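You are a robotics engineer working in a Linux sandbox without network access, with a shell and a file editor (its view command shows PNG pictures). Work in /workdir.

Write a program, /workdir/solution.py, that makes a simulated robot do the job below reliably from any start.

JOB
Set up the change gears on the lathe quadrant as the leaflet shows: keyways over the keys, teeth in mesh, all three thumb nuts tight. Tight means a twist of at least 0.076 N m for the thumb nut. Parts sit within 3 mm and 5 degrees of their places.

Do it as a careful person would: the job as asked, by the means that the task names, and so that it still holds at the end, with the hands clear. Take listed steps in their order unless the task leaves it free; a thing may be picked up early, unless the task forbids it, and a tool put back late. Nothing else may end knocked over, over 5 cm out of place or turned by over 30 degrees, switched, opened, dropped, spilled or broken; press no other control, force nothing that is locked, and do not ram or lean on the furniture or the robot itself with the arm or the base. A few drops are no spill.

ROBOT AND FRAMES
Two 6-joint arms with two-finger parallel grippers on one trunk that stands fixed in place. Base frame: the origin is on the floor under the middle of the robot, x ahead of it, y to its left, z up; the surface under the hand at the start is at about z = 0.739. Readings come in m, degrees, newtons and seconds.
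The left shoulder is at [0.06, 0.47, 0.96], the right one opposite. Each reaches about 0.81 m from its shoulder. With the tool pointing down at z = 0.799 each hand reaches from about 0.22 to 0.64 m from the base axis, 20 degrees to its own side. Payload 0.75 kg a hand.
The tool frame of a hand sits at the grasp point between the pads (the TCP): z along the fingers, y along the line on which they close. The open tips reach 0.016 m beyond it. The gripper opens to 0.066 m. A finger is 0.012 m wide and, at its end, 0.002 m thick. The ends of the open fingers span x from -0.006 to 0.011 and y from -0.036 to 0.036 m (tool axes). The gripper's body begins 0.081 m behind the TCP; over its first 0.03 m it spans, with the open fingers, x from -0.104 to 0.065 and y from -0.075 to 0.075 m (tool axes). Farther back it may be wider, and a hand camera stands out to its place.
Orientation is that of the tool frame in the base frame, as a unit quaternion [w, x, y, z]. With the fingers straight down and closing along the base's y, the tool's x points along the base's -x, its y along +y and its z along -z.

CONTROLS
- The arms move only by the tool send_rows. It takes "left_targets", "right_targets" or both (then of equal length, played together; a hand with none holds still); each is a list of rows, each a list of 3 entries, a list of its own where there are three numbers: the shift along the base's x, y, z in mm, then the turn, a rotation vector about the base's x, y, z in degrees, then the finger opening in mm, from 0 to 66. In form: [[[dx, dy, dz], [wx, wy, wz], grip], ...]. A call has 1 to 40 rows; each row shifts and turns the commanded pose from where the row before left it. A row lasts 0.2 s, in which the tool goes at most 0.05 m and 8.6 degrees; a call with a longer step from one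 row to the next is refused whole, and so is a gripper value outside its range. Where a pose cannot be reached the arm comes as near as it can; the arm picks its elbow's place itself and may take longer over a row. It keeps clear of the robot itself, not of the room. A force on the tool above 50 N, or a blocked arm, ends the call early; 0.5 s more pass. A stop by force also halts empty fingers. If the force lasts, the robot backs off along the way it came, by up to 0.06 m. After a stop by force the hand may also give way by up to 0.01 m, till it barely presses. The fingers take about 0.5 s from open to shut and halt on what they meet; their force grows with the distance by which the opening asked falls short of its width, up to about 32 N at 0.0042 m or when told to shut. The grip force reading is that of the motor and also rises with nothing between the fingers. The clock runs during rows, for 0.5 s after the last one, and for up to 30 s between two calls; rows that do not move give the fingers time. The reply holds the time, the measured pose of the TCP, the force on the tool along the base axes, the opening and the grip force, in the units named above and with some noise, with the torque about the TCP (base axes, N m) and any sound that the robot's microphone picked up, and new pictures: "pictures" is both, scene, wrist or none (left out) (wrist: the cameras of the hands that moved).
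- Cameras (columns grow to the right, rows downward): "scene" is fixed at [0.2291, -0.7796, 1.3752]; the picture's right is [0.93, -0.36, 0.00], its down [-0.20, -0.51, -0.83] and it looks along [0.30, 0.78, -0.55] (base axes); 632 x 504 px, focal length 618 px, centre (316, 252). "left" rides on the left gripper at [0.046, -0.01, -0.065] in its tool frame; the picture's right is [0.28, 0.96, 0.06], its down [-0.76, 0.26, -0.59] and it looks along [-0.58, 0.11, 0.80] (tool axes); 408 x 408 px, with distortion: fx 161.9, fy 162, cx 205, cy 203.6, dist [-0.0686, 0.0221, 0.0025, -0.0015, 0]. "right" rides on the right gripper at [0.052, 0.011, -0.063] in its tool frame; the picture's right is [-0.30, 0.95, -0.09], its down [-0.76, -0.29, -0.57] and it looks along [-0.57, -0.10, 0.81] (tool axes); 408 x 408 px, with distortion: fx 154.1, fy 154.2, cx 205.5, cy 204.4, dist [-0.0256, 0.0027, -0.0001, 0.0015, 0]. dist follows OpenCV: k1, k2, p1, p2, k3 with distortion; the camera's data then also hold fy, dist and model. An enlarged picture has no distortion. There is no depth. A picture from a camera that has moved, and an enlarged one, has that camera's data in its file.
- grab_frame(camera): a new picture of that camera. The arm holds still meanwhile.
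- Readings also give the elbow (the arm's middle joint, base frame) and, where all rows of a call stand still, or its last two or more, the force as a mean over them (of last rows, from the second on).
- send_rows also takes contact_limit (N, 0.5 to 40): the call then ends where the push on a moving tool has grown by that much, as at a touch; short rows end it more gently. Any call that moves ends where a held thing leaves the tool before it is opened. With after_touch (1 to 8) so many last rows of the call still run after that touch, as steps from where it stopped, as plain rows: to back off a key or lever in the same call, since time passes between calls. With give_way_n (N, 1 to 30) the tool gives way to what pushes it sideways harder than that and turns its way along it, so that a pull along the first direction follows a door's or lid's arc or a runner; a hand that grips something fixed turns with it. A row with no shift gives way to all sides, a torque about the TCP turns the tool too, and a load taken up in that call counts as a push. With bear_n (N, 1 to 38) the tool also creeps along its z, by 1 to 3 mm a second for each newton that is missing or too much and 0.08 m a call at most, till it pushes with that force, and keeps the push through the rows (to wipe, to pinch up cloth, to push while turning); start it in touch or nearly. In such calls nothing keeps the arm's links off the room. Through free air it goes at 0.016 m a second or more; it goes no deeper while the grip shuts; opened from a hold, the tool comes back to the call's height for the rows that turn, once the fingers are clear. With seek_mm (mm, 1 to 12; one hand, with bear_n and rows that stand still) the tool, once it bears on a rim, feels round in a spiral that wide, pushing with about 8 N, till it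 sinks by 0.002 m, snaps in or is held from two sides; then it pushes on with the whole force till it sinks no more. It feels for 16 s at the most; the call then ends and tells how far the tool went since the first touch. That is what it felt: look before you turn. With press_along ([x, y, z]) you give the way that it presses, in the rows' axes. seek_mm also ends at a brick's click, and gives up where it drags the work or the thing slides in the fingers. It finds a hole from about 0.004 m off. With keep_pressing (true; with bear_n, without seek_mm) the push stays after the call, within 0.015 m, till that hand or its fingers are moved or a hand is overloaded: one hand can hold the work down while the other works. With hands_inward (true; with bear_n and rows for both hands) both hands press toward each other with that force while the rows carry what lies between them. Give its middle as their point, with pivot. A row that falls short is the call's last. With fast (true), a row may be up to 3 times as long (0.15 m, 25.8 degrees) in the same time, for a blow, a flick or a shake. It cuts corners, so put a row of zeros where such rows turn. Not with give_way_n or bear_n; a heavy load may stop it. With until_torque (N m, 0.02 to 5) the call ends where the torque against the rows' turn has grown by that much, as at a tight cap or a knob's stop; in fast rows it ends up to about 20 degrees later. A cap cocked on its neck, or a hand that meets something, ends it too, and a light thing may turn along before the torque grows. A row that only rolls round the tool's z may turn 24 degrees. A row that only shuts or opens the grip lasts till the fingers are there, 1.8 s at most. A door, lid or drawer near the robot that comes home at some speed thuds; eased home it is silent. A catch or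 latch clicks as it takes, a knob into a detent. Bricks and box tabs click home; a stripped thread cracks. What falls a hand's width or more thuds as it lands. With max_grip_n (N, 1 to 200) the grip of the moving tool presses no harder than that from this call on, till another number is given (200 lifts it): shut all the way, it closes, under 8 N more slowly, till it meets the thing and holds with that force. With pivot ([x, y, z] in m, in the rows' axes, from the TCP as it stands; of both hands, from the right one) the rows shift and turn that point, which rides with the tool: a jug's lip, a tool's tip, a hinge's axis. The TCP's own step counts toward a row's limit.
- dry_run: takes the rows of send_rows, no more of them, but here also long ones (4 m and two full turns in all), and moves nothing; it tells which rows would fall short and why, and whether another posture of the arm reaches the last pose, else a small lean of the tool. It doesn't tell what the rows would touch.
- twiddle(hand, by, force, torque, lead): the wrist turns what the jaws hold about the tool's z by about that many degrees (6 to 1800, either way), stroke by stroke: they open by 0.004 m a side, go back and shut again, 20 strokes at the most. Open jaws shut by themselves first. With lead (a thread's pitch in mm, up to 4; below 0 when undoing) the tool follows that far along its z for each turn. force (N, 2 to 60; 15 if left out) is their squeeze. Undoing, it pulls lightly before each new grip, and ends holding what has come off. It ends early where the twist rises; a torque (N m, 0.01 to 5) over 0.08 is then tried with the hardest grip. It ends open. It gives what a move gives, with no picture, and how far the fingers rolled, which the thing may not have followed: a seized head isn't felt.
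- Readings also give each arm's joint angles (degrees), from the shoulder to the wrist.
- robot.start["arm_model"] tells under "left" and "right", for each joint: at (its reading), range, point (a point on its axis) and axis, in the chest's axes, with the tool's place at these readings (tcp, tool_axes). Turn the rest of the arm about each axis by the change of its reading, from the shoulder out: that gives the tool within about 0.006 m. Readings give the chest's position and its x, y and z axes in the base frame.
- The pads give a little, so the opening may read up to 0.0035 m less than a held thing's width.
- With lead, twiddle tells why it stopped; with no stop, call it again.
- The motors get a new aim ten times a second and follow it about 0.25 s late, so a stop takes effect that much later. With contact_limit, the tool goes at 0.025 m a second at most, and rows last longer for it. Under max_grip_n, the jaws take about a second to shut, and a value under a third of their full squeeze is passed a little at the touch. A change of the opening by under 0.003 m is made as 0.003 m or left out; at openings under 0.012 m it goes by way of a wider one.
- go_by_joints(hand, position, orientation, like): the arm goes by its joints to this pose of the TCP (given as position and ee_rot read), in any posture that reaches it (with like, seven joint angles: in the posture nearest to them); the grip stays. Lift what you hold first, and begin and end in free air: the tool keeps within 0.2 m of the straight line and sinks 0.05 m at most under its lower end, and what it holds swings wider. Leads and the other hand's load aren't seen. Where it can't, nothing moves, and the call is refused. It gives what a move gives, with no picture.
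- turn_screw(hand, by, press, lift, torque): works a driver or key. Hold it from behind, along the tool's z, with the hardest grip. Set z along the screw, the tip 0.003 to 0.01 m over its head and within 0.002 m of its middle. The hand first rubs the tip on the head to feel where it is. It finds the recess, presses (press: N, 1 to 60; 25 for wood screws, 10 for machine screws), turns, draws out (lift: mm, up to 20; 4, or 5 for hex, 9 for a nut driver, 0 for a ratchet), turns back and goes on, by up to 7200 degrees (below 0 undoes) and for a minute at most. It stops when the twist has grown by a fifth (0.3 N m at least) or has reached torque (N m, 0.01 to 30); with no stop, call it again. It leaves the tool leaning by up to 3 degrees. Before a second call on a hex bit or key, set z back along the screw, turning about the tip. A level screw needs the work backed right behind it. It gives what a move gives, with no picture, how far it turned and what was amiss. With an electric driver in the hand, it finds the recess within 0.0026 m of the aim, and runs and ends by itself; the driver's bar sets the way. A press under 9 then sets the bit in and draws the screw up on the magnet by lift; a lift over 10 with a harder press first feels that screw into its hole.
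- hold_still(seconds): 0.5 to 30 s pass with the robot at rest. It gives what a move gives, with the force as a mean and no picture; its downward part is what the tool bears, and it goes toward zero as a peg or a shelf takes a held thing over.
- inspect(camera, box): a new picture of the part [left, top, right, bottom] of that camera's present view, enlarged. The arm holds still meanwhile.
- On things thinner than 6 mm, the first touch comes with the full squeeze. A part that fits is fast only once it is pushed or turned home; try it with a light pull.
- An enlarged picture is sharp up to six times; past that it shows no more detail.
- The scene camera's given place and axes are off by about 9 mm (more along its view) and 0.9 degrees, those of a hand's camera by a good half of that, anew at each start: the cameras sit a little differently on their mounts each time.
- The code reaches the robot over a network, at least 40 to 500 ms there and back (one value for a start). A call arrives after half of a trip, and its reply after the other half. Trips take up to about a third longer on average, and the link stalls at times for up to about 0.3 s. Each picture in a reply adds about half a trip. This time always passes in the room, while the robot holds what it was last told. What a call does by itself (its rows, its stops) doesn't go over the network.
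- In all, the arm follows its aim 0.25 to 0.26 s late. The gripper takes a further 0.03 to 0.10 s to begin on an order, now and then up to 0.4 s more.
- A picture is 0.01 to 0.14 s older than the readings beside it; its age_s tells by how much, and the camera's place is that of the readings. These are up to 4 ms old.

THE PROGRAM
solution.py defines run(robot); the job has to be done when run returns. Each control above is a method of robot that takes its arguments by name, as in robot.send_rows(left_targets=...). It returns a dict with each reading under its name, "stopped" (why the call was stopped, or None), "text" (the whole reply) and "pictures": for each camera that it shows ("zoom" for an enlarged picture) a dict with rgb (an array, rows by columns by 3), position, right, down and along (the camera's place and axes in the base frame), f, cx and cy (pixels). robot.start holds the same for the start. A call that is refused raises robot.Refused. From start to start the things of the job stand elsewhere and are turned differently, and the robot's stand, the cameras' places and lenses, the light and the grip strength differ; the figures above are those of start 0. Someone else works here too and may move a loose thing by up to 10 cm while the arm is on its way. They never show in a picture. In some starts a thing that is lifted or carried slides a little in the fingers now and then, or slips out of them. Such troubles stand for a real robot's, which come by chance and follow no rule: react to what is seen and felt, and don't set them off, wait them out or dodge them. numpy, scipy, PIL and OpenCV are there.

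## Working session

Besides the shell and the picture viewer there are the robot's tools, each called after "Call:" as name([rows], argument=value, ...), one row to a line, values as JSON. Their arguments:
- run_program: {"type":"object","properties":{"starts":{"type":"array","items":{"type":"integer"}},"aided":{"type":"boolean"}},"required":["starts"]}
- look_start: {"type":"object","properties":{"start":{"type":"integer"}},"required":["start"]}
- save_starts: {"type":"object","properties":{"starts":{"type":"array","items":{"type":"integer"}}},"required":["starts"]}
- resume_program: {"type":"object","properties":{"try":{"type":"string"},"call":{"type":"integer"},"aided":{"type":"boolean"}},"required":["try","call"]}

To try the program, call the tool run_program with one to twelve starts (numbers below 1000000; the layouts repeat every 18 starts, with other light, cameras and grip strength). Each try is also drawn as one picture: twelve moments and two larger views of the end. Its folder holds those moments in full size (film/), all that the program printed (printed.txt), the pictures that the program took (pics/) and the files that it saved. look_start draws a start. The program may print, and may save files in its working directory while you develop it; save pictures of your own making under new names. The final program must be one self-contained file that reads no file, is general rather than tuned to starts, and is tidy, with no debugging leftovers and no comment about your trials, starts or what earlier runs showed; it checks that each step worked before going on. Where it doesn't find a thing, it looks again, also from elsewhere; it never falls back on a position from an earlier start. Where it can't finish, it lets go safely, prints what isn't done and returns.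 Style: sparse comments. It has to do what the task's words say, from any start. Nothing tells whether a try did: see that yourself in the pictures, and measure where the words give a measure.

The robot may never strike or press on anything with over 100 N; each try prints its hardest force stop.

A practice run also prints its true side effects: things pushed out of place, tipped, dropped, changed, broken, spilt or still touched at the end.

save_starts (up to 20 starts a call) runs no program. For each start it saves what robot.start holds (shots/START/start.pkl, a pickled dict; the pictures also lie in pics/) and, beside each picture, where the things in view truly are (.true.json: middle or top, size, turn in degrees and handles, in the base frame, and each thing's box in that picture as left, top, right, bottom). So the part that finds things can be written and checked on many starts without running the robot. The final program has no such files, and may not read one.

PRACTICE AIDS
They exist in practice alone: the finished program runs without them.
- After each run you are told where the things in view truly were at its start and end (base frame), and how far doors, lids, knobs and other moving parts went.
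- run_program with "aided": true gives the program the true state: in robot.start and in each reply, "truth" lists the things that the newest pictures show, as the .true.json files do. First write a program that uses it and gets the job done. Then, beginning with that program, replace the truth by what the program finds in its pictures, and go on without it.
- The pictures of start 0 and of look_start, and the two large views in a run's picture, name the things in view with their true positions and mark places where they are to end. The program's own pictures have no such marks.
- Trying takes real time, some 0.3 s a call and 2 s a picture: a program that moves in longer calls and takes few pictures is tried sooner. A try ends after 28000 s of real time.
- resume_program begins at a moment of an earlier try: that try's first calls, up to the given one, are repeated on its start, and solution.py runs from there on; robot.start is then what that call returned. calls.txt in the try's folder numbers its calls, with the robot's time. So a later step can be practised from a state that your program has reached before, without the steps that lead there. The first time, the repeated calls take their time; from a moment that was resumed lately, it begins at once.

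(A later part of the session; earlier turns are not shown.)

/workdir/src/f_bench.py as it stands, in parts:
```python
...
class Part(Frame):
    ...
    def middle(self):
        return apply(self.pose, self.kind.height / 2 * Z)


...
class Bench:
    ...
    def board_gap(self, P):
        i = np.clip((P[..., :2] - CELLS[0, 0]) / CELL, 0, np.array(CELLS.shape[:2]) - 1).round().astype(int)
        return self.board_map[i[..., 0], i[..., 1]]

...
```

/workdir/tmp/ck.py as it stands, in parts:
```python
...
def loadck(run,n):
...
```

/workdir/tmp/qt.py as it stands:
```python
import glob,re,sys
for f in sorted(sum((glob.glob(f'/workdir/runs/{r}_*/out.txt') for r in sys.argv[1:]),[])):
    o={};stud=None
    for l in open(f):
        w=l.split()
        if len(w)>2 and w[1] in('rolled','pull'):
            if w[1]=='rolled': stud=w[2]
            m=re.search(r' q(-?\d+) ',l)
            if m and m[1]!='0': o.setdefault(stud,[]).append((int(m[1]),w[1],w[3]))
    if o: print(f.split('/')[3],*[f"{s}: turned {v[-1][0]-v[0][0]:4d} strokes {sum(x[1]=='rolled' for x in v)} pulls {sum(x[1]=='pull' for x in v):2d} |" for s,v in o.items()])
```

```bash
cd /workdir && cat src/e_arm.py; cat dev/rec.py; cat tmp/fn.sh
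```

```text
from d_belief import *
#---


# ---------------------------------------------------------------- the arms

JOINTS = [0, 1, 3, 4, 5, 6]
FRICTION = np.array([0.3, 0.73, 0.46, 0.12, 0.12, 0.3])  # how far each joint trails its command
SAG = np.array([0, 4.6, 1.5, 6.7, 3.6, 0])  # degrees for each metre of the hand's lever
STIFFNESS = np.array([0.75, 4.6, 4.0, 0.17, 0.65, 0.18])  # N m a degree
FOLDED = 147  # the elbow's angle at which the arm nears itself
DOWN = np.diag([-1.0, 1.0, -1.0])


class Chain:
    """Kinematics of one arm."""

    def __init__(self, start, side):
        model = start["arm_model"][side]
        chest = pose(np.array(start["chest position"]) * 1000, np.array(start["chest axes"]).T)
        self.zero, self.range = np.array(model["at"])[JOINTS], np.array(model["range"])[JOINTS]
        self.range[2, 1] = min(self.range[2, 1], FOLDED)
        self.points = apply(chest, np.array(model["point"])[JOINTS] * 1000)
        self.axes = unit(np.array(model["axis"])[JOINTS] @ chest[:3, :3].T)
        axes = Rotation.from_matrix(chest[:3, :3] @ np.array(model["tool_axes"]).T).as_matrix()
        self.tool = pose(apply(chest, np.array(model["tcp"]) * 1000), axes)
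        self.shoulder, elbow, wrist = self.points[[1, 2, 4]]
        self.wrist, self.links = apply(inv(self.tool), wrist), norm([elbow - self.shoulder, wrist - elbow], axis=1)

    def forward(self, q):
        """The tool's pose and its derivative by the joint angles."""
        T, axes, points = np.eye(4), [], []
        for a, p, R in zip(self.axes, self.points, rot(self.axes * (q - self.zero)[:, None])):
            axes.append(T[:3, :3] @ a)
            points.append(apply(T, p))
            T = T @ pose(p - R @ p, R)
        T = T @ self.tool
        return T, np.hstack([np.radians(np.cross(axes, T[:3, 3] - points)), axes]).T

    def sag(self, q):
        T, J = self.forward(q)
        levers = np.degrees((lever(T[:3, :3] @ [-30, 0, -100]) @ J)[2]) / 1000
        levers[1] -= 0.88 * levers[2]
        return SAG * levers

    def stretch(self, T):
        return norm(apply(T, self.wrist) - self.shoulder) / self.links.sum()

    def bend(self, T):
        """The angle between forearm and tool. A nearly straight wrist steers badly."""
        out, (upper, fore) = apply(T, self.wrist) - self.shoulder, self.links
        dip = np.degrees(np.arccos((out @ out + fore ** 2 - upper ** 2) / (2 * fore * norm(out))))
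        return angle(rot(dip * unit(np.cross(Z, out))) @ out, T[:3, 2])

    def inverse(self, T, q=None):
        out = apply(T, self.wrist) - self.shoulder
        T = pose(T[:3, 3] - out * max(1 - 0.99 / self.stretch(T), 0), T)
        if q is None:
            q = self.zero.copy()
            q[0] += wrap(heading(out) - heading(self.points[4] - self.shoulder)) * self.axes[0, 2]
            F, J = self.forward(q)
            q[5] = wrap(q[5] + (heading(T[:3, 1]) - heading(F[:3, 1])) * np.sign(J[5, 5]))
        for _ in range(25):
            F, J = self.forward(q)
            error = offset(T, F)
            step = np.linalg.solve(J.T @ J + 1e-4 * np.eye(6), J.T @ error)
            q = q + step * min(1, 25 / (abs(step).max() + 1e-9))
            if abs(step).max() < 0.05:
                break
        return q


def send(moves, **options):
    """Plays rows for one arm, or for both at once."""
    arms, n = list(moves), max(map(len, moves.values()))
    for rows in moves.values():
        rows += [[[0, 0, 0], [0, 0, 0], rows[-1][2]]] * (n - len(rows))
    for i in range(0, n, 40):
        reply = arms[0].robot.send_rows(**{f"{arm.side}_targets": moves[arm][i:i + 40] for arm in arms}, **options)
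        for arm in arms:
            arm.note(reply)
        if any(arm.stopped or arm.short for arm in arms):
            break


def follow(paths, learn=0.25):
    """Leads the arms through these joint angles and learns how far they sag."""
    send({arm: arm.rows(arm.commands(path)) for arm, path in paths.items()})
    for arm, path in paths.items():
        if arm.stopped:
            raise Setback(arm.stopped)
        if not arm.short:
            arm.bias = np.clip(arm.bias + learn * np.clip(path[-1] - arm.q, -1.5, 1.5), -5, 5)


class Arm:
    """Moves the tool to true poses. `hold` is the pose of the held `part` in the tool's frame."""
    scaled, blur = False, 0.002

    def __init__(self, robot, side, belief):
        self.robot, self.side, self.belief = robot, side, belief
        self.chain, self.block = Chain(robot.start, side), belief.reserve([1.5, 1.5, 1.5, 3, 3, 3])
        self.sign = np.sign(self.chain.shoulder[1])
        self.bias, self.part, self.hold = np.zeros(6), None, None
        self.note(robot.start)
        self.command, self.adrift, self.gap = self.order(self.q), True, min(self.opening, 66)
        self.camera = Camera(robot, side, belief, self)

    def note(self, reply):
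        get = lambda name: np.array(reply[f"{self.side}_{name}"])
        self.read = pose(get("position") * 1000, Rotation.from_quat(np.roll(get("ee_rot"), -1)).as_matrix())
        self.angles, self.twist = get("joint angles"), -get("moment") @ self.read[:3, 2]
        self.q = self.chain.inverse(self.read, self.angles[JOINTS])
        self.opening, self.stopped = get("opening") * 1000, reply.get("stopped")
        self.short = any(key.startswith(f"{self.side} hand out of reach") for key in reply)
        if self.stopped or self.short:
            self.command, self.adrift = self.read if self.stopped else self.order(self.q), True

    def renew_command(self):
        """After a stop the commanded pose is only roughly known. This sets it anew, in free air."""
        if self.adrift:
            T = self.chain.forward(self.q + self.chain.sag(self.q))[0]
            with contextlib.suppress(self.robot.Refused):
                reply = self.robot.go_by_joints(
                    hand=self.side, position=(T[:3, 3] / 1000).tolist(), like=self.angles.tolist(),
                    orientation=np.roll(Rotation.from_matrix(T[:3, :3]).as_quat(), 1).tolist())
                self.command, self.adrift, self.bias = T, False, np.zeros(6)
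                self.note(reply)

    def order(self, q):
        """The pose to command so that the soft joints come to these angles."""
        return self.chain.forward(q + self.chain.sag(q) + self.bias)[0]

    @property
    def offsets(self):
        return self.belief.x[self.block]

    def state(self, q=None):
        T, J = self.chain.forward((self.q if q is None else q) + self.offsets)
        return T, J @ np.eye(Belief.SIZE)[self.block]

    @property
    def pose(self):
        return self.state()[0]

    def aim(self, p, lean=0.0, roll=0.0, sway=0.0):
        """The tool at `p`, pointing down but for a lean away from the shoulder and a sway across."""
        return pose(p, rot(heading(p - self.chain.shoulder) * Z) @ rot([sway, -lean, 0]) @ rot(roll * Z) @ DOWN)

    def joints_for(self, T):
        q = self.chain.inverse(T) - self.offsets
        return np.r_[q[:5], wrap(q[5])]

    def reaches(self, T, caution=1.0):
        if self.chain.stretch(T) > 0.98 - 0.02 * caution:
            return False
        q, spare = self.joints_for(T), caution * np.array([5, 3, 5, 5, 5, 20])
        return bool(np.all((q > self.chain.range[:, 0] + spare) & (q < self.chain.range[:, 1] - spare)))

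    def facing(self, p, distance, lean=0, roll=0, sway=0):
        """A pose within reach in which the fingers point at `p` from that distance."""
        poses = [self.aim(p, a, roll, sway) @ pose(-distance * Z) for a in (*range(lean, 56, 5), -15, -30, 55)]
        return next((T for T in poses if self.reaches(T)), poses[-1])

    def rows(self, poses, gaps=None, turn=8.2):
        rows = []
        for i, T in enumerate(poses):
            d, self.command = offset(T, self.command), T
            n = int(max(norm(d[:3]) / 45, norm(d[3:]) / turn)) + 1
            rows += [[(d[:3] / n).tolist(), (d[3:] / n).tolist(), float(gaps[i] if gaps else self.gap)]] * n
        return rows

    def commands(self, path):
        """Poses that lead the joints by as much as friction holds them back."""
        last, poses = self.q, []
        for q in path:
            lead = FRICTION * np.clip((q - last) * len(path) / 0.15, -1, 1)
            if not poses and len(path) > 1:
                poses.append(self.order(last + lead))
            poses.append(self.order(q + lead))
            last = q
        return poses

    def path(self, T, n):
        start, q, path = self.pose, self.q + self.offsets, []
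        for i in range(n):
            q = self.chain.inverse(nudge(start, offset(T, start) * (i + 1) / n), q)
            path.append(q - self.offsets)
        return path

    def line(self, T, step=6.0, learn=0.25):
        d = offset(T, self.pose)
        follow({self: self.path(T, int(max(norm(d[:3]) / step, norm(d[3:]) / 6)) + 1)}, learn)

    def swing(self, T):
        """Goes by the joints, but without sagging on the way."""
        change, start, path = self.joints_for(T) - self.q, self.pose[2, 3], []
        n = int(abs(change / [3, 3, 4, 5, 5, 7]).max()) + 3
        speed = np.minimum(np.minimum(np.arange(1, n + 1), np.arange(n, 0, -1)), 3)
        for k in np.cumsum(speed) / speed.sum():
            q = self.q + self.offsets + change * k
            F = self.chain.forward(q)[0]
            path.append(self.chain.inverse(raised(F, start + k * (T[2, 3] - start) - F[2, 3]), q) - self.offsets)
        follow({self: path})

    def settle(self, T, tolerance, tries=8):
        """The joints stick and slip, so aim again until the tool has come to rest close enough. Gives the miss."""
        for i in range(tries):
            self.line(T)
            error = offset(T, self.pose) / [1, 1, 2, 2, 2, 2]
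            if max(norm(error[:2]), abs(error[2:]).max()) < tolerance * (1 + i / tries):
                break
        return norm(error[:3])

    def bear(self, T, force, stir=0.0, twist=0.0):
        """Presses down at `T` with about that force while the wrist circles the fingertips."""
        q = self.chain.inverse(T, self.q + self.offsets)
        torques = -force * np.degrees(self.chain.forward(q)[1][2]) / 1000
        q = q - self.offsets + torques / STIFFNESS + FRICTION * np.clip(torques / 2, -1, 1) ** 3
        k = np.linspace(0, 1, 24 if stir or twist else 4)
        sway = np.c_[1.3 * stir * np.cos(25 * k), 0.8 * stir * np.sin(25 * k), twist * np.sin(4 * np.pi * k)]
        sway *= np.sin(np.pi * k)[:, None]
        send({self: self.rows([self.order(q + np.r_[0, 0, 0, d]) for d in sway])})

    def grip(self, *gaps):
        gaps = np.clip(gaps, 0, 66).tolist()
        self.gap = gaps[-1]
        send({self: self.rows([self.command] * len(gaps), gaps)})

    def roll(self, by, lead=0.0, step=7.5, **options):
        turns = np.linspace(0, by, int(np.ceil(abs(by) / step)) + 1)[1:]
        poses = [self.command @ pose(lead * a / 360 * Z) @ spin(a) for a in turns]
        send({self: self.rows(poses, turn=step + 0.5)}, **options)

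    def clasp(self, width, slack=2.5):
        """Shuts the fingers gently and tells whether they hold something that wide."""
        self.grip(*np.arange(min(self.gap, width + 7), width - 7, -3.2), 0)
        return abs(self.opening + 1 - width) < slack

    def release(self):
        self.line(self.pose, learn=0)
        self.grip(*self.opening + np.array([-1, 3, 7, 7]))
#---


import pickle,time,os,traceback
cv2.setNumThreads(1)
np.set_printoptions(precision=2,suppress=True,linewidth=220,legacy='1.25')
_f=open('out.txt','w'); _log=open('log.pkl','wb'); RB=None
def say(*a): print(RB.n if RB else 0,*[f'{x:.2f}' if isinstance(x,(float,np.floating)) else x for x in a],file=_f,flush=True)
def _slim(r):
    r=dict(r); r.pop('text',None)
    if r.get('pictures'): r['pictures']={k:{**p,'rgb':cv2.imencode('.jpg',p['rgb'],[1,96,cv2.IMWRITE_JPEG_SAMPLING_FACTOR,cv2.IMWRITE_JPEG_SAMPLING_FACTOR_444])[1]} for k,p in r['pictures'].items()}
    return r
def keep(*a): pickle.dump(a,_log); _log.flush()
class Rec:
    def __init__(s,robot):
        global RB; RB=s; s.r=robot; s.start=robot.start; s.Refused=robot.Refused; s.n=0; s.truth=robot.start.get('truth',[]); s.last=robot.start; keep('start',0,{},_slim(robot.start))
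    def __getattr__(s,n):
        def f(**k):
            r=getattr(s.r,n)(**k); s.n+=1; keep(n,s.n,k,_slim(r)); s.last=r
            if r.get('pictures') and 'truth' in r: s.truth=r['truth']
            for p in (r.get('pictures') or {}).values(): p['n']=s.n
            odd=[l for l in r['text'].split('\n') if not l.startswith(('left_','right_','left joints','right joints','chest','clock','stops so far'))]
            if odd and n=='send_rows': say('TEXT',odd)
            return r
        return f
_vi=View.__init__
def _vinit(s,p): _vi(s,p); s.n=p.get('n',0)
View.__init__=_vinit
_fi=Fit.__init__
def _finit(s,views,edges,T,info): _fi(s,views,edges,T,info); s.edges=edges
Fit.__init__=_finit
def tpose(t): return pose([t['centre'][0]*1000,t['centre'][1]*1000,t['foot_top_z'][0]*1000],rot(t['yaw']*Z))
def nameof(t): return getattr(getattr(t,'kind',None),'name',None) or getattr(t,'name',None) or getattr(t,'side','quadrant')
def terr(name,T):
    c=[t for t in RB.truth if name in t['name'] and 'foot_top_z' in t and name not in('left','right')]
    if not c: return ''
    t=min(c,key=lambda t:norm((tpose(t)-T)[:3,3])); return np.r_[(T-tpose(t))[:3,3],wrap(heading(T[:3,0])-t['yaw'])].round(1)
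def tshow(arm):
    r=RB.last; s=arm.side; p=apply(arm.pose,16*Z)/1000
    T=[t for t in r.get('truth',[]) if 'foot_top_z' in t and 'quad' not in t['name'] and 'board' not in t['name'] and norm((np.array(t['centre'])-p)[:2])<.02]
    T=sorted(T,key=lambda t:t['foot_top_z'][0]); Q=[t for t in r.get('truth',[]) if 'quad' in t['name']]; q=Q[0]['yaw'] if Q else 0
    return f"F{r.get(s+'_force',[0,0,0])[2]:.0f} q{q:.0f} "+'|'.join(f"{t['name'].split()[1][:3]} {round(t['centre'][0]*1000)},{round(t['centre'][1]*1000)} {round(t['foot_top_z'][0]*1000)} y{wrap(t['yaw']-q):.0f} t{t.get('tilt')}" for t in (T[:1] if len(T)>1 and 'nut' not in T[-1]['name'] else [])+T[-1:])
def keepfit(name,fit,score): keep('fit',fit.views[0].n,{},dict(name=name,T=fit.T,edges=np.float32(fit.edges),score=score,info=fit.info,hidden=cv2.imencode('.png',fit.views[0].hidden)[1]))
def trace(what,*a):
    if what in('look','measure'):
        cam,thing,fit,score,guess=a; keepfit(nameof(thing),fit,score)
        say(what,cam.name,nameof(thing),score,'seen',fit.seen,'inn',(both(cam.pose)@offset(fit.T,guess)).round(1),'err',terr(nameof(thing),cam.to_base(fit.T)))
    elif what=='keyed' and (a[0]=='thumb nut' or a[1]==0 and a[2]-a[3]>2.9): pass
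    elif what=='identify':
        if len(a)>3:
            cam,spot,score,kind,tilt,fit=a; keepfit('id '+kind.name,fit,score); say('id',cam.name,spot.round(),score,kind.name,tilt,terr(kind.name,cam.to_base(fit.T)))
    else: say(what,*a)
    if what=='SETBACK':
        global NSET; NSET+=1
        if NSET>=MAXSET: raise Abort()
class _P(pickle.Pickler):
    def persistent_id(s,o):
        if isinstance(o,Rec): return 'RB'
        if o is RB.Refused: return 'RB.Refused'
        if isinstance(o,Kind) or (isinstance(o,type) and globals().get(o.__name__) is o): return next(k for k,v in globals().items() if v is o)
class _U(pickle.Unpickler):
    def persistent_load(s,k): return eval(k)
View.__getstate__=lambda s:{k:v for k,v in s.__dict__.items() if k in('q','T','f','c','size','n')}
class Abort(BaseException): pass
JOB=None; STEP=0; RESUME=None; MAXSET=20; NSET=0; LAST=99; SCRIPT=None
def checkpoint(tag):
    with open(f'ck{RB.n}.pkl','wb') as f: _P(f).dump((JOB,STEP))
    say('CK',tag)
_thread=Job.thread
DROPS={}; DROPPED=set(); START=int(os.getcwd().split('start')[-1]) if 'start' in os.getcwd() else 0
def _th(s,arm,stud,bottom):
    if STEP>=DROPS.get(START,99) and STEP not in DROPPED:
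        DROPPED.add(STEP); g=np.random.default_rng([START,STEP]); d=np.r_[g.normal(size=2)*g.choice([1.5,5,10]),g.uniform(0,25)]
        T=putting(arm,arm.part.kind,s.quadrant.seat(stud,TIP+8,s.keys[stud]),arm.hold)
        s.travel(arm,pose(d)@T); arm.grip(66,66); s.rise(arm); arm.grip(0,0); say('INJECT',d.round())
        checkpoint('dropped'); raise Setback('injected drop')
    return _thread(s,arm,stud,bottom)
Job.thread=_th
def run(robot):
    global JOB,STEP
    t0=time.time(); Rec(robot); first=0
    if RESUME: JOB,first=_U(open('/workdir/runs/%s/ck%d.pkl'%RESUME,'rb')).load(); RB.n=RESUME[1]; DROPPED.add(first); JOB.let_all_go()
    else: JOB=Job(RB)
    try:
        if SCRIPT: STEP=first; SCRIPT(JOB)
        else:
            for STEP,step in list(enumerate(JOB.steps()))[first:LAST+1]:
                checkpoint(f'{STEP} '+' '.join(getattr(x,'__name__',None) or getattr(x,'name',None) or str(x) for x in step)); JOB.persist(*step)
            JOB.stand_clear()
        say('DONE')
    except (Exception,Abort): say('CRASH',traceback.format_exc()[-900:])
    say('time',time.time()-t0)
r () 
{ 
    awk -v a=$2 -v b=$3 '$1>=a&&$1<=b' runs/$1/out.txt | grep -Ev "${4:-XXX}" | sed 's/  */ /g; s/\[ /[/g; s/array//g' | cut -c1-${5:-140}
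}
```

```bash
cd /workdir && . tmp/fn.sh; grep -n "CK 15" runs/045_start26/out.txt; r 045_start26 1050 1300 "XXX" 260 | head -90
```

```text
537:1060 CK 15 put_back
1057 pull 0.14 0.44 23.90 F0 q-82 nut 290,-38 794 y48 t0
1060 CK 15 put_back
1060 hold on left 7.64 6 6 20.05 -90.00 0.68
1060 hold on right 6.69 6 6 14.95 90.00 0.67
1065 look left quadrant 0.52 seen 0.91 inn [0.9 -0.3 -0.6 0.3 -0.1 -0. ] err [-4.3 -0.6 1.5 -0.2]
1068 look left quadrant 0.49 seen 0.89 inn [0.2 -0.1 -0.3 0.2 -0.1 -0. ] err [-4.3 -0.8 1.8 -0.2]
1073 close_in [-0.1 1.2 0. 0.4 0. -0.1]
1078 look right quadrant 0.62 seen 0.34 inn [-1.4 0.2 -1. -0.1 -0. -0. ] err [-5.9 -0.6 1.1 -0.2]
1081 look right quadrant 0.50 seen 0.33 inn [0.2 0.4 -0.3 -0. 0.2 0. ] err [-5.5 -0.5 1.6 -0.1]
1084 close_in [-0.2 0.1 0.8 0. 0.3 -0.5]
1086 carry (([1., 1., -5.]), [4.3, -5.5, -10.8], 25.7) (([-0., -0., -6.]), [3.9, 6.9, -14.6], 14.4) [([0.75, 0.801], 0)]
1087 carry (([-25., -5., -5.]), [-15.0, 8.9, 1.2], 25.8) (([-20., -3., -6.]), [-18.9, -15.0, 5.2], 14.5) [([0.75, 0.801], 0)]
1095 look left quadrant 0.52 seen 0.92 inn [0.5 0.3 -0.1 0.3 -0.1 0.1] err [-4.4 -0.9 1.7 -0.2]
1095 hold on left 7.64 6 6 20.06 -90.00 0.68
1095 hold on right 6.75 6 6 19.95 80.00 0.64
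1099 look left quadrant 0.52 seen 0.93 inn [-0.1 0. -0.6 0.3 -0.2 -0. ] err [-4.6 -1.1 1.3 -0.2]
1105 look left quadrant 0.48 seen 0.88 inn [0.4 0. 0.1 0.2 -0.1 0. ] err [-4.2 -1.1 2. -0.2]
1109 close_in [0.3 -0.7 1.5 -0.2 0. 0. ]
1114 look right quadrant 0.57 seen 0.33 inn [-1.3 0.3 -1. -0.3 -0.1 -0.1] err [-5.7 -1.1 1. -0.3]
1120 look right quadrant 0.59 seen 0.21 inn [0.2 0.1 -0.7 -0.3 -0.1 -0.1] err [-5.4 -1.1 1.2 -0.4]
1124 close_in [0.4 0.1 0.8 0. -0.1 -0. ]
1126 carry (([-0., 0., -5.]), [6.0, -9.6, -12.6], 25.7) (([0., -0., -6.]), [4.0, 6.7, -16.0], 15.1) [([0.75, 0.801], 0)]
1127 carry (([-26., -5., -5.]), [-16.5, 10.6, 2.1], 25.7) (([-19., -1., -6.]), [-17.8, -14.4, 4.7], 14.6) [([0.75, 0.801], 0)]
1135 look left quadrant 0.53 seen 0.94 inn [0.6 -0. 0. 0.2 -0.2 -0.1] err [-5. -1.2 1.8 -0.4]
1135 hold on left 7.64 5 5 20.06 -90.00 0.69
1135 hold on right 6.44 5 5 19.94 80.00 0.65
1139 look left quadrant 0.53 seen 0.91 inn [-0.2 0.2 0. 0.2 -0.1 -0. ] err [-5.3 -1.2 1.9 -0.4]
1145 look left quadrant 0.51 seen 0.84 inn [0.4 0.1 0.1 0.2 -0.1 -0. ] err [-4.9 -1.3 2. -0.4]
1150 close_in [-0.5 0. 0.5 0.1 0.1 0.1]
1155 look right quadrant 0.61 seen 0.33 inn [-1.2 0.3 -0.7 -0.3 -0.2 -0.1] err [-6.2 -1.2 1.2 -0.5]
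1159 look right quadrant 0.62 seen 0.21 inn [0. 0.1 -0.6 -0.3 -0.1 0. ] err [-6.1 -1.1 1.4 -0.6]
1164 close_in [0.7 0.6 0.7 0.3 -0.1 0.1]
1166 carry (([1., 1., -5.]), [4.6, -7.7, -10.5], 25.6) (([0., -0., -6.]), [3.8, 7.3, -16.9], 15.4) [([0.75, 0.801], 0)]
1167 carry (([-28., -2., -5.]), [-20.4, 15.5, 5.7], 25.7) (([-18., 4., -6.]), [-13.7, -7.5, -1.0], 14.9) [([0.75, 0.801], 0)]
1175 look left quadrant 0.52 seen 0.90 inn [-0. -0.2 0.2 0.2 -0.2 -0.1] err [-4.7 -0.7 2.1 -0.2]
1175 hold on left 7.71 5 5 20.06 -90.00 0.70
1175 hold on right 6.67 5 5 19.94 80.00 0.67
1179 look left quadrant 0.53 seen 0.88 inn [0.1 0.3 0.1 0.2 -0.1 -0. ] err [-4.6 -0.7 2.2 -0.2]
1187 look left quadrant 0.49 seen 0.80 inn [0.1 0.3 0.4 0.2 -0.2 -0.1] err [-4.6 -0.6 2.5 -0.2]
1191 close_in [-0.3 0. 0.2 0.1 0. -0.4]
1196 look right quadrant 0.58 seen 0.36 inn [-0.8 0.5 -1. -0.2 -0.3 -0.1] err [-5.5 -0.5 1.2 -0.3]
1202 look right quadrant 0.61 seen 0.21 inn [0.2 0.4 -0.4 -0.2 -0.2 0. ] err [-5.3 -0.3 1.8 -0.3]
1205 close_in [0.6 0.2 0.5 0.2 -0. -0.2]
1207 carry (([0., -0., -4.]), [7.7, -12.3, -13.6], 25.6) (([-0., -0., -6.]), [5.7, 7.3, -17.4], 14.9) [([0.75, 0.801], 0)]
1208 carry (([-29., -8., -5.]), [-17.4, 9.4, 1.2], 25.7) (([-19., -1., -6.]), [-18.9, -14.3, 5.5], 14.8) [([0.75, 0.801], 0)]
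1216 look left quadrant 0.53 seen 0.89 inn [0. 0.2 0.2 0.2 -0.1 -0. ] err [-4.4 -0.7 2.4 -0.2]
1216 hold on left 7.99 5 5 20.06 -90.00 0.70
1216 hold on right 7.23 5 5 19.94 80.00 0.68
1220 look left quadrant 0.53 seen 0.88 inn [0.1 0.1 0.1 0.3 0. -0.1] err [-4.4 -0.9 2.3 -0.2]
1227 look left quadrant 0.49 seen 0.77 inn [0.1 0.4 0.3 0.2 -0.2 0. ] err [-4.3 -0.8 2.6 -0.2]
1230 close_in [0.1 0.2 -0.4 0.2 0.2 0.2]
1235 look right quadrant 0.59 seen 0.36 inn [-0.8 0.7 -0.6 -0.2 -0.3 -0.2] err [-5.2 -0.4 1.7 -0.4]
1238 look right quadrant 0.59 seen 0.22 inn [0.2 0.2 -0.8 -0.2 -0.2 0.1] err [-5. -0.3 1.6 -0.4]
1242 close_in [-0.8 -0.1 0.1 -0.1 0.1 0.2]
1244 carry (([-0., -1., -4.]), [6.6, -11.1, -11.8], 25.7) (([0., 0., -6.]), [4.9, 6.5, -14.8], 15.4) [([0.75, 0.801], 0)]
1245 carry (([-28., -3., -5.]), [-19.9, 17.7, 5.8], 25.7) (([-18., 5., -6.]), [-15.6, -8.0, 1.1], 14.9) [([0.75, 0.801], 0)]
1253 look left quadrant 0.52 seen 0.87 inn [-0.2 0.6 0.4 0.1 -0.2 -0.2] err [-5.3 -0.6 2.6 -0.3]
1253 SETBACK the quadrant does not come along
1257 hold on left 9.15 5 5 25.06 -90.00 0.69
1257 hold on right 7.83 5 5 24.94 80.00 0.67
1261 look left quadrant 0.51 seen 0.89 inn [0.3 0.4 0.2 0.1 -0.1 0.1] err [-5.1 -0.5 2.6 -0.3]
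1265 look left quadrant 0.49 seen 0.75 inn [0.4 0.2 0.4 0.2 -0.3 -0.1] err [-4.7 -0.5 2.8 -0.3]
1268 close_in [0.1 0.1 0.5 0.3 -0. -0.1]
1273 look right quadrant 0.51 seen 0.48 inn [-1. 0.2 -0.2 -0.1 -0.1 -0.3] err [-5.9 -0.7 2.4 -0.6]
1277 look right quadrant 0.59 seen 0.26 inn [0.1 0.3 -0.7 -0.3 -0.1 0.2] err [-5.8 -0.3 1.9 -0.5]
1281 close_in [-0.1 -0.2 -0.2 0. 0.2 -0.1]
1283 carry (([-0., 0., -5.]), [6.2, -11.4, -14.3], 25.4) (([0., 0., -6.]), [6.1, 7.2, -14.2], 16.7) [([0.75, 0.801], 0)]
1284 carry (([-29., -8., -5.]), [-19.0, 10.5, 4.4], 25.6) (([-17., -0., -6.]), [-17.2, -13.5, 6.6], 15.4) [([0.75, 0.801], 0)]
1292 look left quadrant 0.52 seen 0.88 inn [0.2 -0.4 0.2 0.2 -0.1 -0.7] err [-4.2 -0.9 2.8 -0.4]
1292 hold on left 9.16 5 5 25.07 -90.00 0.69
1292 hold on right 7.70 5 5 24.94 80.00 0.68
1296 look left quadrant 0.53 seen 0.87 inn [0.3 0.1 0.4 0.1 -0.1 0.1] err [-4. -1.1 3. -0.3]
```

```bash
cd /workdir && . tmp/fn.sh; grep -n "CK 15" runs/045_start27/out.txt runs/045_start40/out.txt; r 045_start27 1380 1490 "XXX" 220 | head -40; echo; r 045_start40 1190 1290 "XXX" 220 | head -40; cd tmp; python3 qt.py 045
```

```text
runs/045_start27/out.txt:669:1393 CK 15 put_back
runs/045_start40/out.txt:613:1198 CK 15 put_back
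1380 look right quadrant 0.45 seen 0.86 inn [-0. -0.2 0.1 0. -0. 0.2] err [5.4 3.1 0.7 0.6]
1381 measure right thumb nut 0.68 seen 1.00 inn [0.5 -0.3 -0.9 0.1 -0.1 0. ] err [5.3 2.8 0. -169.4]
1390 pull 0.09 0.24 21.00 F4 q-123 nut 252,-44 787 y170 t0
1393 CK 15 put_back
1393 hold on left 15.47 9 9 50.03 -80.00 0.59
1393 hold on right 23.49 9 9 49.98 120.00 0.53
1399 look left quadrant 0.48 seen 0.90 inn [1.1 0.7 -0.2 0.3 -0.3 0.2] err [6.3 3.7 0.5 0.8]
1401 look left quadrant 0.47 seen 0.90 inn [0.1 0.5 -0.1 0.4 -0.3 -0. ] err [6.2 3.6 0.7 0.7]
1404 close_in [0.6 0.4 0. -0. -0. -0. ]
1409 look right quadrant 0.47 seen 1.00 inn [-0.9 -0.9 0.2 0.1 -0.1 -0.2] err [5.1 2.4 1.2 0.5]
1411 TEXT ["right hand out of reach, approached as far as the arm can: row 1 (row 1: the arm would meet the robot's body; short by 0.006 m and 1.0 degrees)"]
1412 TEXT ["right hand out of reach, approached as far as the arm can: row 1 (row 1: the arm would meet the robot's body; short by 0.01 m and 1.0 degrees)"]
1413 TEXT ["right hand out of reach, approached as far as the arm can: row 1 (row 1: the arm would meet the robot's body; short by 0.011 m and 1.0 degrees)"]
1414 TEXT ["right hand out of reach, approached as far as the arm can: row 1 (row 1: the arm would meet the robot's body; short by 0.01 m and 1.0 degrees)"]
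1415 TEXT ["right hand out of reach, approached as far as the arm can: row 1 (row 1: the arm would meet the robot's body; short by 0.01 m and 1.0 degrees)"]
1416 TEXT ["right hand out of reach, approached as far as the arm can: row 1 (row 1: the arm would meet the robot's body; short by 0.008 m and 1.0 degrees)"]
1417 TEXT ["right hand out of reach, approached as far as the arm can: row 1 (row 1: the arm would meet the robot's body; short by 0.01 m and 1.0 degrees)"]
1418 look right quadrant 0.45 seen 0.97 inn [0.2 0.2 0.2 0.1 -0. -0.1] err [5.3 2.7 1.2 0.5]
1419 TEXT ["right hand out of reach, approached as far as the arm can: row 5 (row 5: the arm would meet the robot's body; short by 0.003 m and 0.0 degrees)"]
1420 TEXT ["right hand out of reach, approached as far as the arm can: row 1 (row 1: the arm would meet the robot's body; short by 0.008 m and 1.0 degrees)"]
1420 SETBACK the fingers met something
1422 hold on left 15.51 9 9 50.04 -80.00 0.59
1422 hold on right 24.12 9 9 39.98 120.00 0.53
1430 look left quadrant 0.49 seen 0.90 inn [0.7 0.7 -0.5 0.3 -0. 0.5] err [6. 3.3 0.6 1. ]
1432 look left quadrant 0.48 seen 0.89 inn [0.2 0.1 -0.2 0.3 -0.2 -0. ] err [6.1 3. 0.9 0.9]
1437 close_in [1.2 -0.5 1.2 -0.2 -0. 0.3]
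1442 look right quadrant 0.48 seen 1.00 inn [-0.9 -0.7 0.3 0. 0.2 -0.3] err [5.2 2.2 1.5 0.5]
1443 TEXT ["right hand out of reach, approached as far as the arm can: row 3 (row 3: the arm would meet the robot's body; short by 0.005 m and 0.0 degrees)"]
1444 TEXT ["right hand out of reach, approached as far as the arm can: row 1 (row 1: the arm would meet the robot's body; short by 0.007 m and 1.0 degrees)"]
1445 TEXT ["right hand out of reach, approached as far as the arm can: row 1 (row 1: the arm would meet the robot's body; short by 0.007 m and 1.0 degrees)"]
1446 TEXT ["right hand out of reach, approached as far as the arm can: row 1 (row 1: the arm would meet the robot's body; short by 0.009 m and 1.0 degrees)"]
1447 TEXT ["right hand out of reach, approached as far as the arm can: row 1 (row 1: the arm would meet the robot's body; short by 0.007 m and 1.0 degrees)"]
1448 TEXT ["right hand out of reach, approached as far as the arm can: row 1 (row 1: the arm would meet the robot's body; short by 0.008 m and 1.0 degrees)"]
1449 TEXT ["right hand out of reach, approached as far as the arm can: row 1 (row 1: the arm would meet the robot's body; short by 0.008 m and 1.0 degrees)"]
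1450 TEXT ["right hand out of reach, approached as far as the arm can: row 1 (row 1: the arm would meet the robot's body; short by 0.007 m and 1.0 degrees)"]
1451 look right quadrant 0.46 seen 1.00 inn [-0. -0.4 0.3 0. 0. 0. ] err [5.3 2. 1.6 0.5]
1452 TEXT ["right hand out of reach, approached as far as the arm can: row 1 (row 1: the arm would meet the robot's body; short by 0.007 m and 1.0 degrees)"]
1453 TEXT ["right hand out of reach, approached as far as the arm can: row 1 (row 1: the arm would meet the robot's body; short by 0.007 m and 1.0 degrees)"]
1453 SETBACK the fingers met something
1455 hold on left 15.55 9 9 50.04 -80.00 0.59

1195 pull 0.11 0.26 21.00 F6 q-145 nut 249,-29 786 y-159 t0
1198 CK 15 put_back
1198 hold on left 13.24 9 9 35.02 -90.00 0.70
1198 hold on right 184.79 6 9 50.00 120.00 0.54
1204 look left quadrant 0.49 seen 0.92 inn [1. 0.7 0.1 0.3 -0.1 -2. ] err [5.5 1.2 0.7 1. ]
1208 look left quadrant 0.48 seen 0.76 inn [0.5 0.2 -0.2 0.5 -0.1 0.1] err [5.8 1. 0.6 1.1]
1211 close_in [-0. 0.1 -0. -0. 0.1 0.1]
1214 TEXT ["right hand out of reach, approached as far as the arm can: row 5 (row 5: the arm would meet the robot's body; short by 0.005 m and 0.0 degrees)"]
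1216 look right quadrant 0.54 seen 0.71 inn [-0.1 -0.6 1.2 -0.2 -0.3 -0. ] err [5.6 0. 2.2 1.1]
1217 TEXT ["right hand out of reach, approached as far as the arm can: row 1 (row 1: the arm would meet the robot's body; short by 0.007 m and 1.0 degrees)"]
1218 TEXT ["right hand out of reach, approached as far as the arm can: row 1 (row 1: the arm would meet the robot's body; short by 0.005 m and 1.0 degrees)"]
1219 TEXT ["right hand out of reach, approached as far as the arm can: row 1 (row 1: the arm would meet the robot's body; short by 0.004 m and 0.0 degrees)"]
1220 TEXT ["right hand out of reach, approached as far as the arm can: row 1 (row 1: the arm would meet the robot's body; short by 0.006 m and 1.0 degrees)"]
1221 TEXT ["right hand out of reach, approached as far as the arm can: row 1 (row 1: the arm would meet the robot's body; short by 0.005 m and 1.0 degrees)"]
1222 TEXT ["right hand out of reach, approached as far as the arm can: row 1 (row 1: the arm would meet the robot's body; short by 0.006 m and 1.0 degrees)"]
1223 TEXT ["right hand out of reach, approached as far as the arm can: row 1 (row 1: the arm would meet the robot's body; short by 0.005 m and 1.0 degrees)"]
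1224 TEXT ["right hand out of reach, approached as far as the arm can: row 1 (row 1: the arm would meet the robot's body; short by 0.006 m and 1.0 degrees)"]
1225 look right quadrant 0.53 seen 0.71 inn [0.1 -0.7 0.5 -0.3 -0.3 -0. ] err [5.4 -0.7 1.9 1. ]
1226 TEXT ["right hand out of reach, approached as far as the arm can: row 1 (row 1: the arm would meet the robot's body; short by 0.009 m and 1.0 degrees)"]
1227 TEXT ["right hand out of reach, approached as far as the arm can: row 1 (row 1: the arm would meet the robot's body; short by 0.008 m and 1.0 degrees)"]
1227 SETBACK the fingers met something
1231 hold on left 13.00 9 9 35.02 -90.00 0.70
1231 hold on right 205.27 7 9 0.04 -1.97 0.67
1238 look left quadrant 0.52 seen 0.92 inn [0.5 0.8 -0.3 0.3 -0.1 -0.1] err [5.6 0.5 1.5 0.9]
1240 look left quadrant 0.49 seen 0.78 inn [0.1 0.3 -0.3 0.3 -0.1 0.1] err [5.6 0.5 1.5 0.9]
1244 close_in [0.1 -0.3 0. -0.1 -0.1 0.1]
1249 look right quadrant 0.37 seen 0.22 inn [-0.3 -0.7 -0.4 -0. -0. -0. ] err [5.3 -0.3 1.6 0.8]
1251 look right quadrant 0.11 seen 0.19 inn [-0.7 -0.1 0.1 0. -0. -0.3] err [4.5 -0.4 1.9 0.5]
1252 look right quadrant 0.11 seen 0.19 inn [-1. -0.3 -0. 0. 0. -0.5] err [4.2 -0.6 1.8 0.3]
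1252 SETBACK the quadrant is not where it was
1263 look scene quadrant 0.52 seen 1.00 inn [0.5 -6.3 6.1 -0.4 0.2 0.5] err [5.5 -4.2 6.1 0.9]
1263 hold on left 15.29 9 9 40.00 -100.00 0.71
1263 hold on right 187.01 7 9 0.00 76.07 0.67
1268 look left quadrant 0.49 seen 0.93 inn [0. 1.4 -1. 0.2 -0.1 -0.3] err [5.7 1. 1.9 0.5]
1270 look left quadrant 0.47 seen 0.82 inn [0.1 -0.1 -0.6 0.4 -0.1 0.1] err [5.8 0.7 1.6 0.5]
1274 close_in [-0.2 -0.4 1.2 -0.1 -0.1 -0. ]
1279 look right quadrant 0.36 seen 0.21 inn [-0.1 -0. -0.4 -0. -0.1 0.1] err [5.6 0.5 1.7 0.6]
1281 look right quadrant 0.10 seen 0.19 inn [-0.1 0. -0. 0. 0. -0.2] err [5.4 0.4 2. 0.3]
1282 look right quadrant 0.12 seen 0.19 inn [-1.1 -0.6 -0.1 -0. -0. 0.5] err [4.5 -0.2 1.9 1. ]
1282 SETBACK the quadrant is not where it was
045_start26 A: turned    0 strokes 6 pulls  2 | B: turned    0 strokes 6 pulls  4 | C: turned    0 strokes 6 pulls  3 |
045_start27 A: turned    2 strokes 5 pulls  7 | B: turned   -3 strokes 6 pulls  2 | C: turned    1 strokes 5 pulls  7 |
045_start29 A: turned    0 strokes 6 pulls  3 | B: turned    0 strokes 5 pulls  3 | C: turned    0 strokes 6 pulls  5 |
045_start37 A: turned    0 strokes 6 pulls  3 | B: turned    0 strokes 6 pulls  2 | C: turned   -5 strokes 6 pulls  3 |
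045_start38 A: turned    0 strokes 8 pulls  2 | B: turned    1 strokes 8 pulls  3 | C: turned    0 strokes 8 pulls  2 |
045_start39 A: turned    1 strokes 6 pulls  3 |
045_start40 A: turned  -30 strokes 9 pulls  9 | B: turned  -11 strokes 7 pulls  5 | C: turned  -11 strokes 6 pulls  3 |
045_start41 A: turned   -7 strokes 6 pulls  3 | B: turned   -6 strokes 6 pulls  3 | C: turned   -3 strokes 6 pulls  2 |
045_start45 A: turned    1 strokes 6 pulls  3 | B: turned   -2 strokes 6 pulls  4 | C: turned    0 strokes 5 pulls  3 |
045_start48 A: turned    1 strokes 8 pulls  2 | B: turned    1 strokes 8 pulls  2 |
045_start52 A: turned    1 strokes 7 pulls  3 | B: turned   -1 strokes 7 pulls  3 | C: turned    0 strokes 7 pulls  7 |
```

```bash
cd /workdir && ls runs/045_start27 | head -30; ls runs | tail -20; df -h /workdir | tail -1
```

```text
calls.txt
ck0.pkl
ck1009.pkl
ck1136.pkl
ck1271.pkl
ck1393.pkl
ck338.pkl
ck363.pkl
ck434.pkl
ck478.pkl
ck518.pkl
ck631.pkl
ck718.pkl
ck78.pkl
ck788.pkl
ck873.pkl
ck961.pkl
film
film.png
log.pkl
out.txt
pics
printed.txt
solution.py
044_start28
044_start29
044_start30
044_start31
044_start32
044_start33
044_start34
044_start35
045_start26
045_start27
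045_start29
045_start36
045_start37
045_start38
045_start39
045_start40
045_start41
045_start45
045_start48
045_start52
/dev/vda        252G   11G   71G  13% /
```

```bash
cd /workdir && . tmp/fn.sh; r 045_start36 50 80 "look|XXX" 200 | head -30; echo; r 045_start36 720 820 "XXX" 200 | head -60
```

```text
63 id scene [467. 247. 749.] 0.62 bush 0 [3.2 0.5 -1.8 -175. ]
64 id scene [626. 288. 749.] 1.54 fibre gear 0 [10.2 14.1 -11.3 52.2]
65 id scene [622. -291. 749.] 1.80 steel gear 0 [-0.1 0.4 -5.1 96.8]
66 id scene [544. 342. 749.] 0.63 spacer 0 [5.7 5.8 -5.2 180. ]
67 PEG bush 0.38
67 id scene [464. -213. 749.] 0.67 thumb nut 0 [-3.1 -4.6 2.9 59. ]
68 id scene [440. 304. 749.] 0.70 bush 0 [3.4 1.1 -1.9 -60. ]
69 id scene [624. -397. 749.] 1.69 iron gear 0 [-6.1 -3.5 1.3 -120.5]
70 PEG bush 0.35
70 PEG thumb nut 0.41
70 PEG thumb nut 0.34
70 id scene [539. -351. 749.] 0.73 spacer 0 [-3.1 -1.3 -1.1 176. ]
71 PEG thumb nut 0.38
71 PEG thumb nut 0.39
71 id scene [460. -278. 749.] 0.69 thumb nut 0 [-4.1 -3.2 1.9 136. ]
72 id scene [626. 425. 749.] 1.54 brass gear 0 [11.8 17.5 -11.8 89.3]
73 PEG bush 0.33
73 PEG thumb nut 0.33
73 id scene [620. -227. 749.] 0.55 thumb nut 0 [-4.6 -5.9 2.7 31. ]

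722 lower 39.70 [0.4 -0.2 0.4 -0.1 -0.1 0.1]
723 lower 36.20 [-0.3 0.3 0.1 0.1 -0.2 -0.1]
724 lower 32.70 [-0.4 -0. 0.2 0.1 0. -0.2]
725 lower 29.20 [0.1 -0.6 0.5 -0. -0.2 0. ]
726 lower 26.40 [0.2 -0.8 3.4 -0.2 -0.2 0.1]
726 thread spacer A 0 29.83 29.40 F7 q-81 bus 278,43 758 y0 t0|spa 278,43 771 y-1 t0
732 look left quadrant 0.59 seen 0.97 inn [0.1 -0.1 0.2 -0. 0. -0. ] err [1.3 1.1 0.2 -0.3]
733 measure left spacer 0.77 seen 1.00 inn [-0.1 0.1 0.6 0.2 -0.1 0. ] err [2.2 0.4 -0.2 -0.2]
733 EXAMINE spacer A [-0.1 -0.1 30.2 0.2 0.1 -0.9] F0 q-81 bus 278,43 758 y0 t0|spa 278,43 771 y-1 t0
733 CK 12 mount thumb nut A 39.9
737 look right thumb nut 0.60 seen 1.00 inn [2.9 4.8 -4. 0.4 0. -0. ] err [1.6 -0.9 -0.5 59. ]
737 flip 0.41 0.13
737 SETBACK the thumb nut is out of reach
744 id right [471. -202. 750.] 0.56 thumb nut 0 [1.4 -0.6 1.4 59. ]
747 look right thumb nut 0.61 seen 1.00 inn [0.2 -0.3 -2.2 -0.1 -0. 0. ] err [1.5 -0.9 -0.7 59.1]
747 flip 0.42 0.14
747 SETBACK the thumb nut is out of reach
754 id right [471. -202. 750.] 0.55 thumb nut 0 [1.3 -0.6 1.7 59. ]
757 look right thumb nut 0.62 seen 1.00 inn [0.3 -0.5 -2.4 -0.2 0. 0. ] err [1.5 -1.2 -0.6 59. ]
757 flip 0.43 0.15
757 SETBACK the thumb nut is out of reach
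764 PEG thumb nut 0.35
764 id right [471. -203. 750.] 0.57 thumb nut 0 [1.1 -0.7 0.8 59. ]
767 look right thumb nut 0.62 seen 1.00 inn [0.3 -0.3 -1.6 -0.2 0. 0. ] err [1.4 -1. -0.6 59.1]
767 flip 0.42 0.17
767 SETBACK the thumb nut is out of reach
788 PEG thumb nut 0.37
788 id scene [467. -213. 750.] 0.64 thumb nut 0 [-0.6 -4.4 2.1 59. ]
792 look right thumb nut 0.61 seen 1.00 inn [2.4 4.4 -3.7 0.4 0.1 -0. ] err [1.3 -1. -0.4 59. ]
792 flip 0.40 0.15
792 SETBACK the thumb nut is out of reach
813 id scene [466. -213. 750.] 0.65 thumb nut 0 [-1. -5.3 3.1 59. ]
817 look right thumb nut 0.61 seen 1.00 inn [2.6 4.6 -4.4 0.4 -0. -0. ] err [1.4 -1.2 -0.7 59. ]
817 flip 0.42 0.17
817 SETBACK the thumb nut is out of reach
```

```bash
cd /workdir/tmp && cat ck.py; cat sl.py | head -60; cat > t36.py <<'E'
from ck import *
m,J=loadck('045_start36',733)
import numpy as np
print('table',J.table,'scale',J.belief.scale)
for p in J.parts: print(p.kind.name,p.place,p.middle.round(),J.board_gap(p.middle))
import cv2
cv2.imwrite('a.png',cv2.resize(np.clip(128+J.board_map*4,0,255).astype(np.uint8)[::-1,::-1],None,fx=3,fy=3))
E
python3 t36.py
```

```text
import os,sys,types,pickle
def loadck(run,n):
    src=open('/workdir/solution.py').read(); cwd=os.getcwd(); os.makedirs('/tmp/ck',exist_ok=True); os.chdir('/tmp/ck')
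    m=types.ModuleType('solution'); sys.modules['solution']=m; exec(compile(src,'/workdir/solution.py','exec'),m.__dict__); os.chdir(cwd)
    class R: Refused=KeyError; n=0; truth=[]; last={}
    m.RB=R; m.say=print
    class U(m._U):
        def find_class(s,mod,name):
            return getattr(m,name) if hasattr(m,name) and not mod.startswith(('numpy','scipy','builtins','copyreg')) else super().find_class(mod,name)
    return m,U(open(f'/workdir/runs/{run}/ck{n}.pkl','rb')).load()[0]
import pickle,cv2,sys,glob,numpy as np
sys.path[:0]=['/workdir/src','/workdir/tmp']
np.set_printoptions(precision=2,suppress=True,linewidth=220)
def load(d,decode=False):
    if '/' not in d: d='/workdir/runs/'+d
    f=open(d+'/log.pkl','rb'); out=[]
    while True:
        try: out.append(pickle.load(f))
        except Exception: break
    return out
def pic(r,k=None):
    p=r['pictures']; p=p[k] if k else list(p.values())[0]
    return {**p,'rgb':cv2.imdecode(p['rgb'],1)}
def full(r):
    return {**r,'pictures':{k:pic(r,k) for k in r['pictures']}}
def save(n,rgb): cv2.imwrite(n,rgb[...,::-1])
from c_shapes import *
KINDS={'keyed bush':BUSH,'small steel gear':STEEL,'large iron gear':IRON,'small brass gear':BRASS,'large fibre gear':FIBRE,'gear spacer':SPACER,'thumb nut':NUT}
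def tpose(t): return pose([t['centre'][0]*1000,t['centre'][1]*1000,t['foot_top_z'][0]*1000],rot(t['yaw']*Z))
def drawfit(view,T,edges,crop=None,size=300,txt='',col=None):
    im=view.rgb[...,::-1].copy(); h,sh=view.support(T,edges); uv=view.uv(apply(T,edges[:,:3]))
    im[view.hidden>0]=(im[view.hidden>0]*0.6+np.array([60,0,0])).astype(np.uint8)
    if crop:
        c=(uv.min(0)+uv.max(0))/2; r=np.ptp(uv,axis=0).max()*0.5*crop
    else: c=view.size/2; r=view.size.max()/2
    k=size/(2*r); M=np.float32([[k,0,size/2-k*c[0]],[0,k,size/2-k*c[1]]]); im=cv2.warpAffine(im,M,(size,size),flags=cv2.INTER_CUBIC)
    im=cv2.convertScaleAbs((im/255.)**0.7*255)
    for p,w,s in zip((uv-c)*k+size/2,h,sh):
        if abs(p).max()<5000: cv2.circle(im,tuple(np.int32(p*8)),7,col or ((255,0,0) if not s else (0,255,0) if w>.4 else (0,0,255)),-1,cv2.LINE_AA,3)
    cv2.putText(im,txt,(3,14),0,0.45,(0,255,255),1)
    return im
table 737.5718669813042 scale 1.0520931719720545
bush stud [289. -41. 768.] 213.48836
bush stud [307.   4. 768.] 228.73802
bush stud [284.  48. 768.] 214.26355
iron gear stud [306.   5. 764.] 228.73802
steel gear stud [283.  48. 764.] 214.26355
brass gear stud [303.  -1. 775.] 227.96284
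fibre gear stud [287. -47. 775.] 208.66356
spacer stud [288. -46. 764.] 208.66356
spacer stud [280.  43. 775.] 219.86356
thumb nut table [ 624. -225.  750.] 25.5752
thumb nut table [ 462. -278.  755.] -57.550392
thumb nut table [ 470. -207.  750.] -28.775198
```

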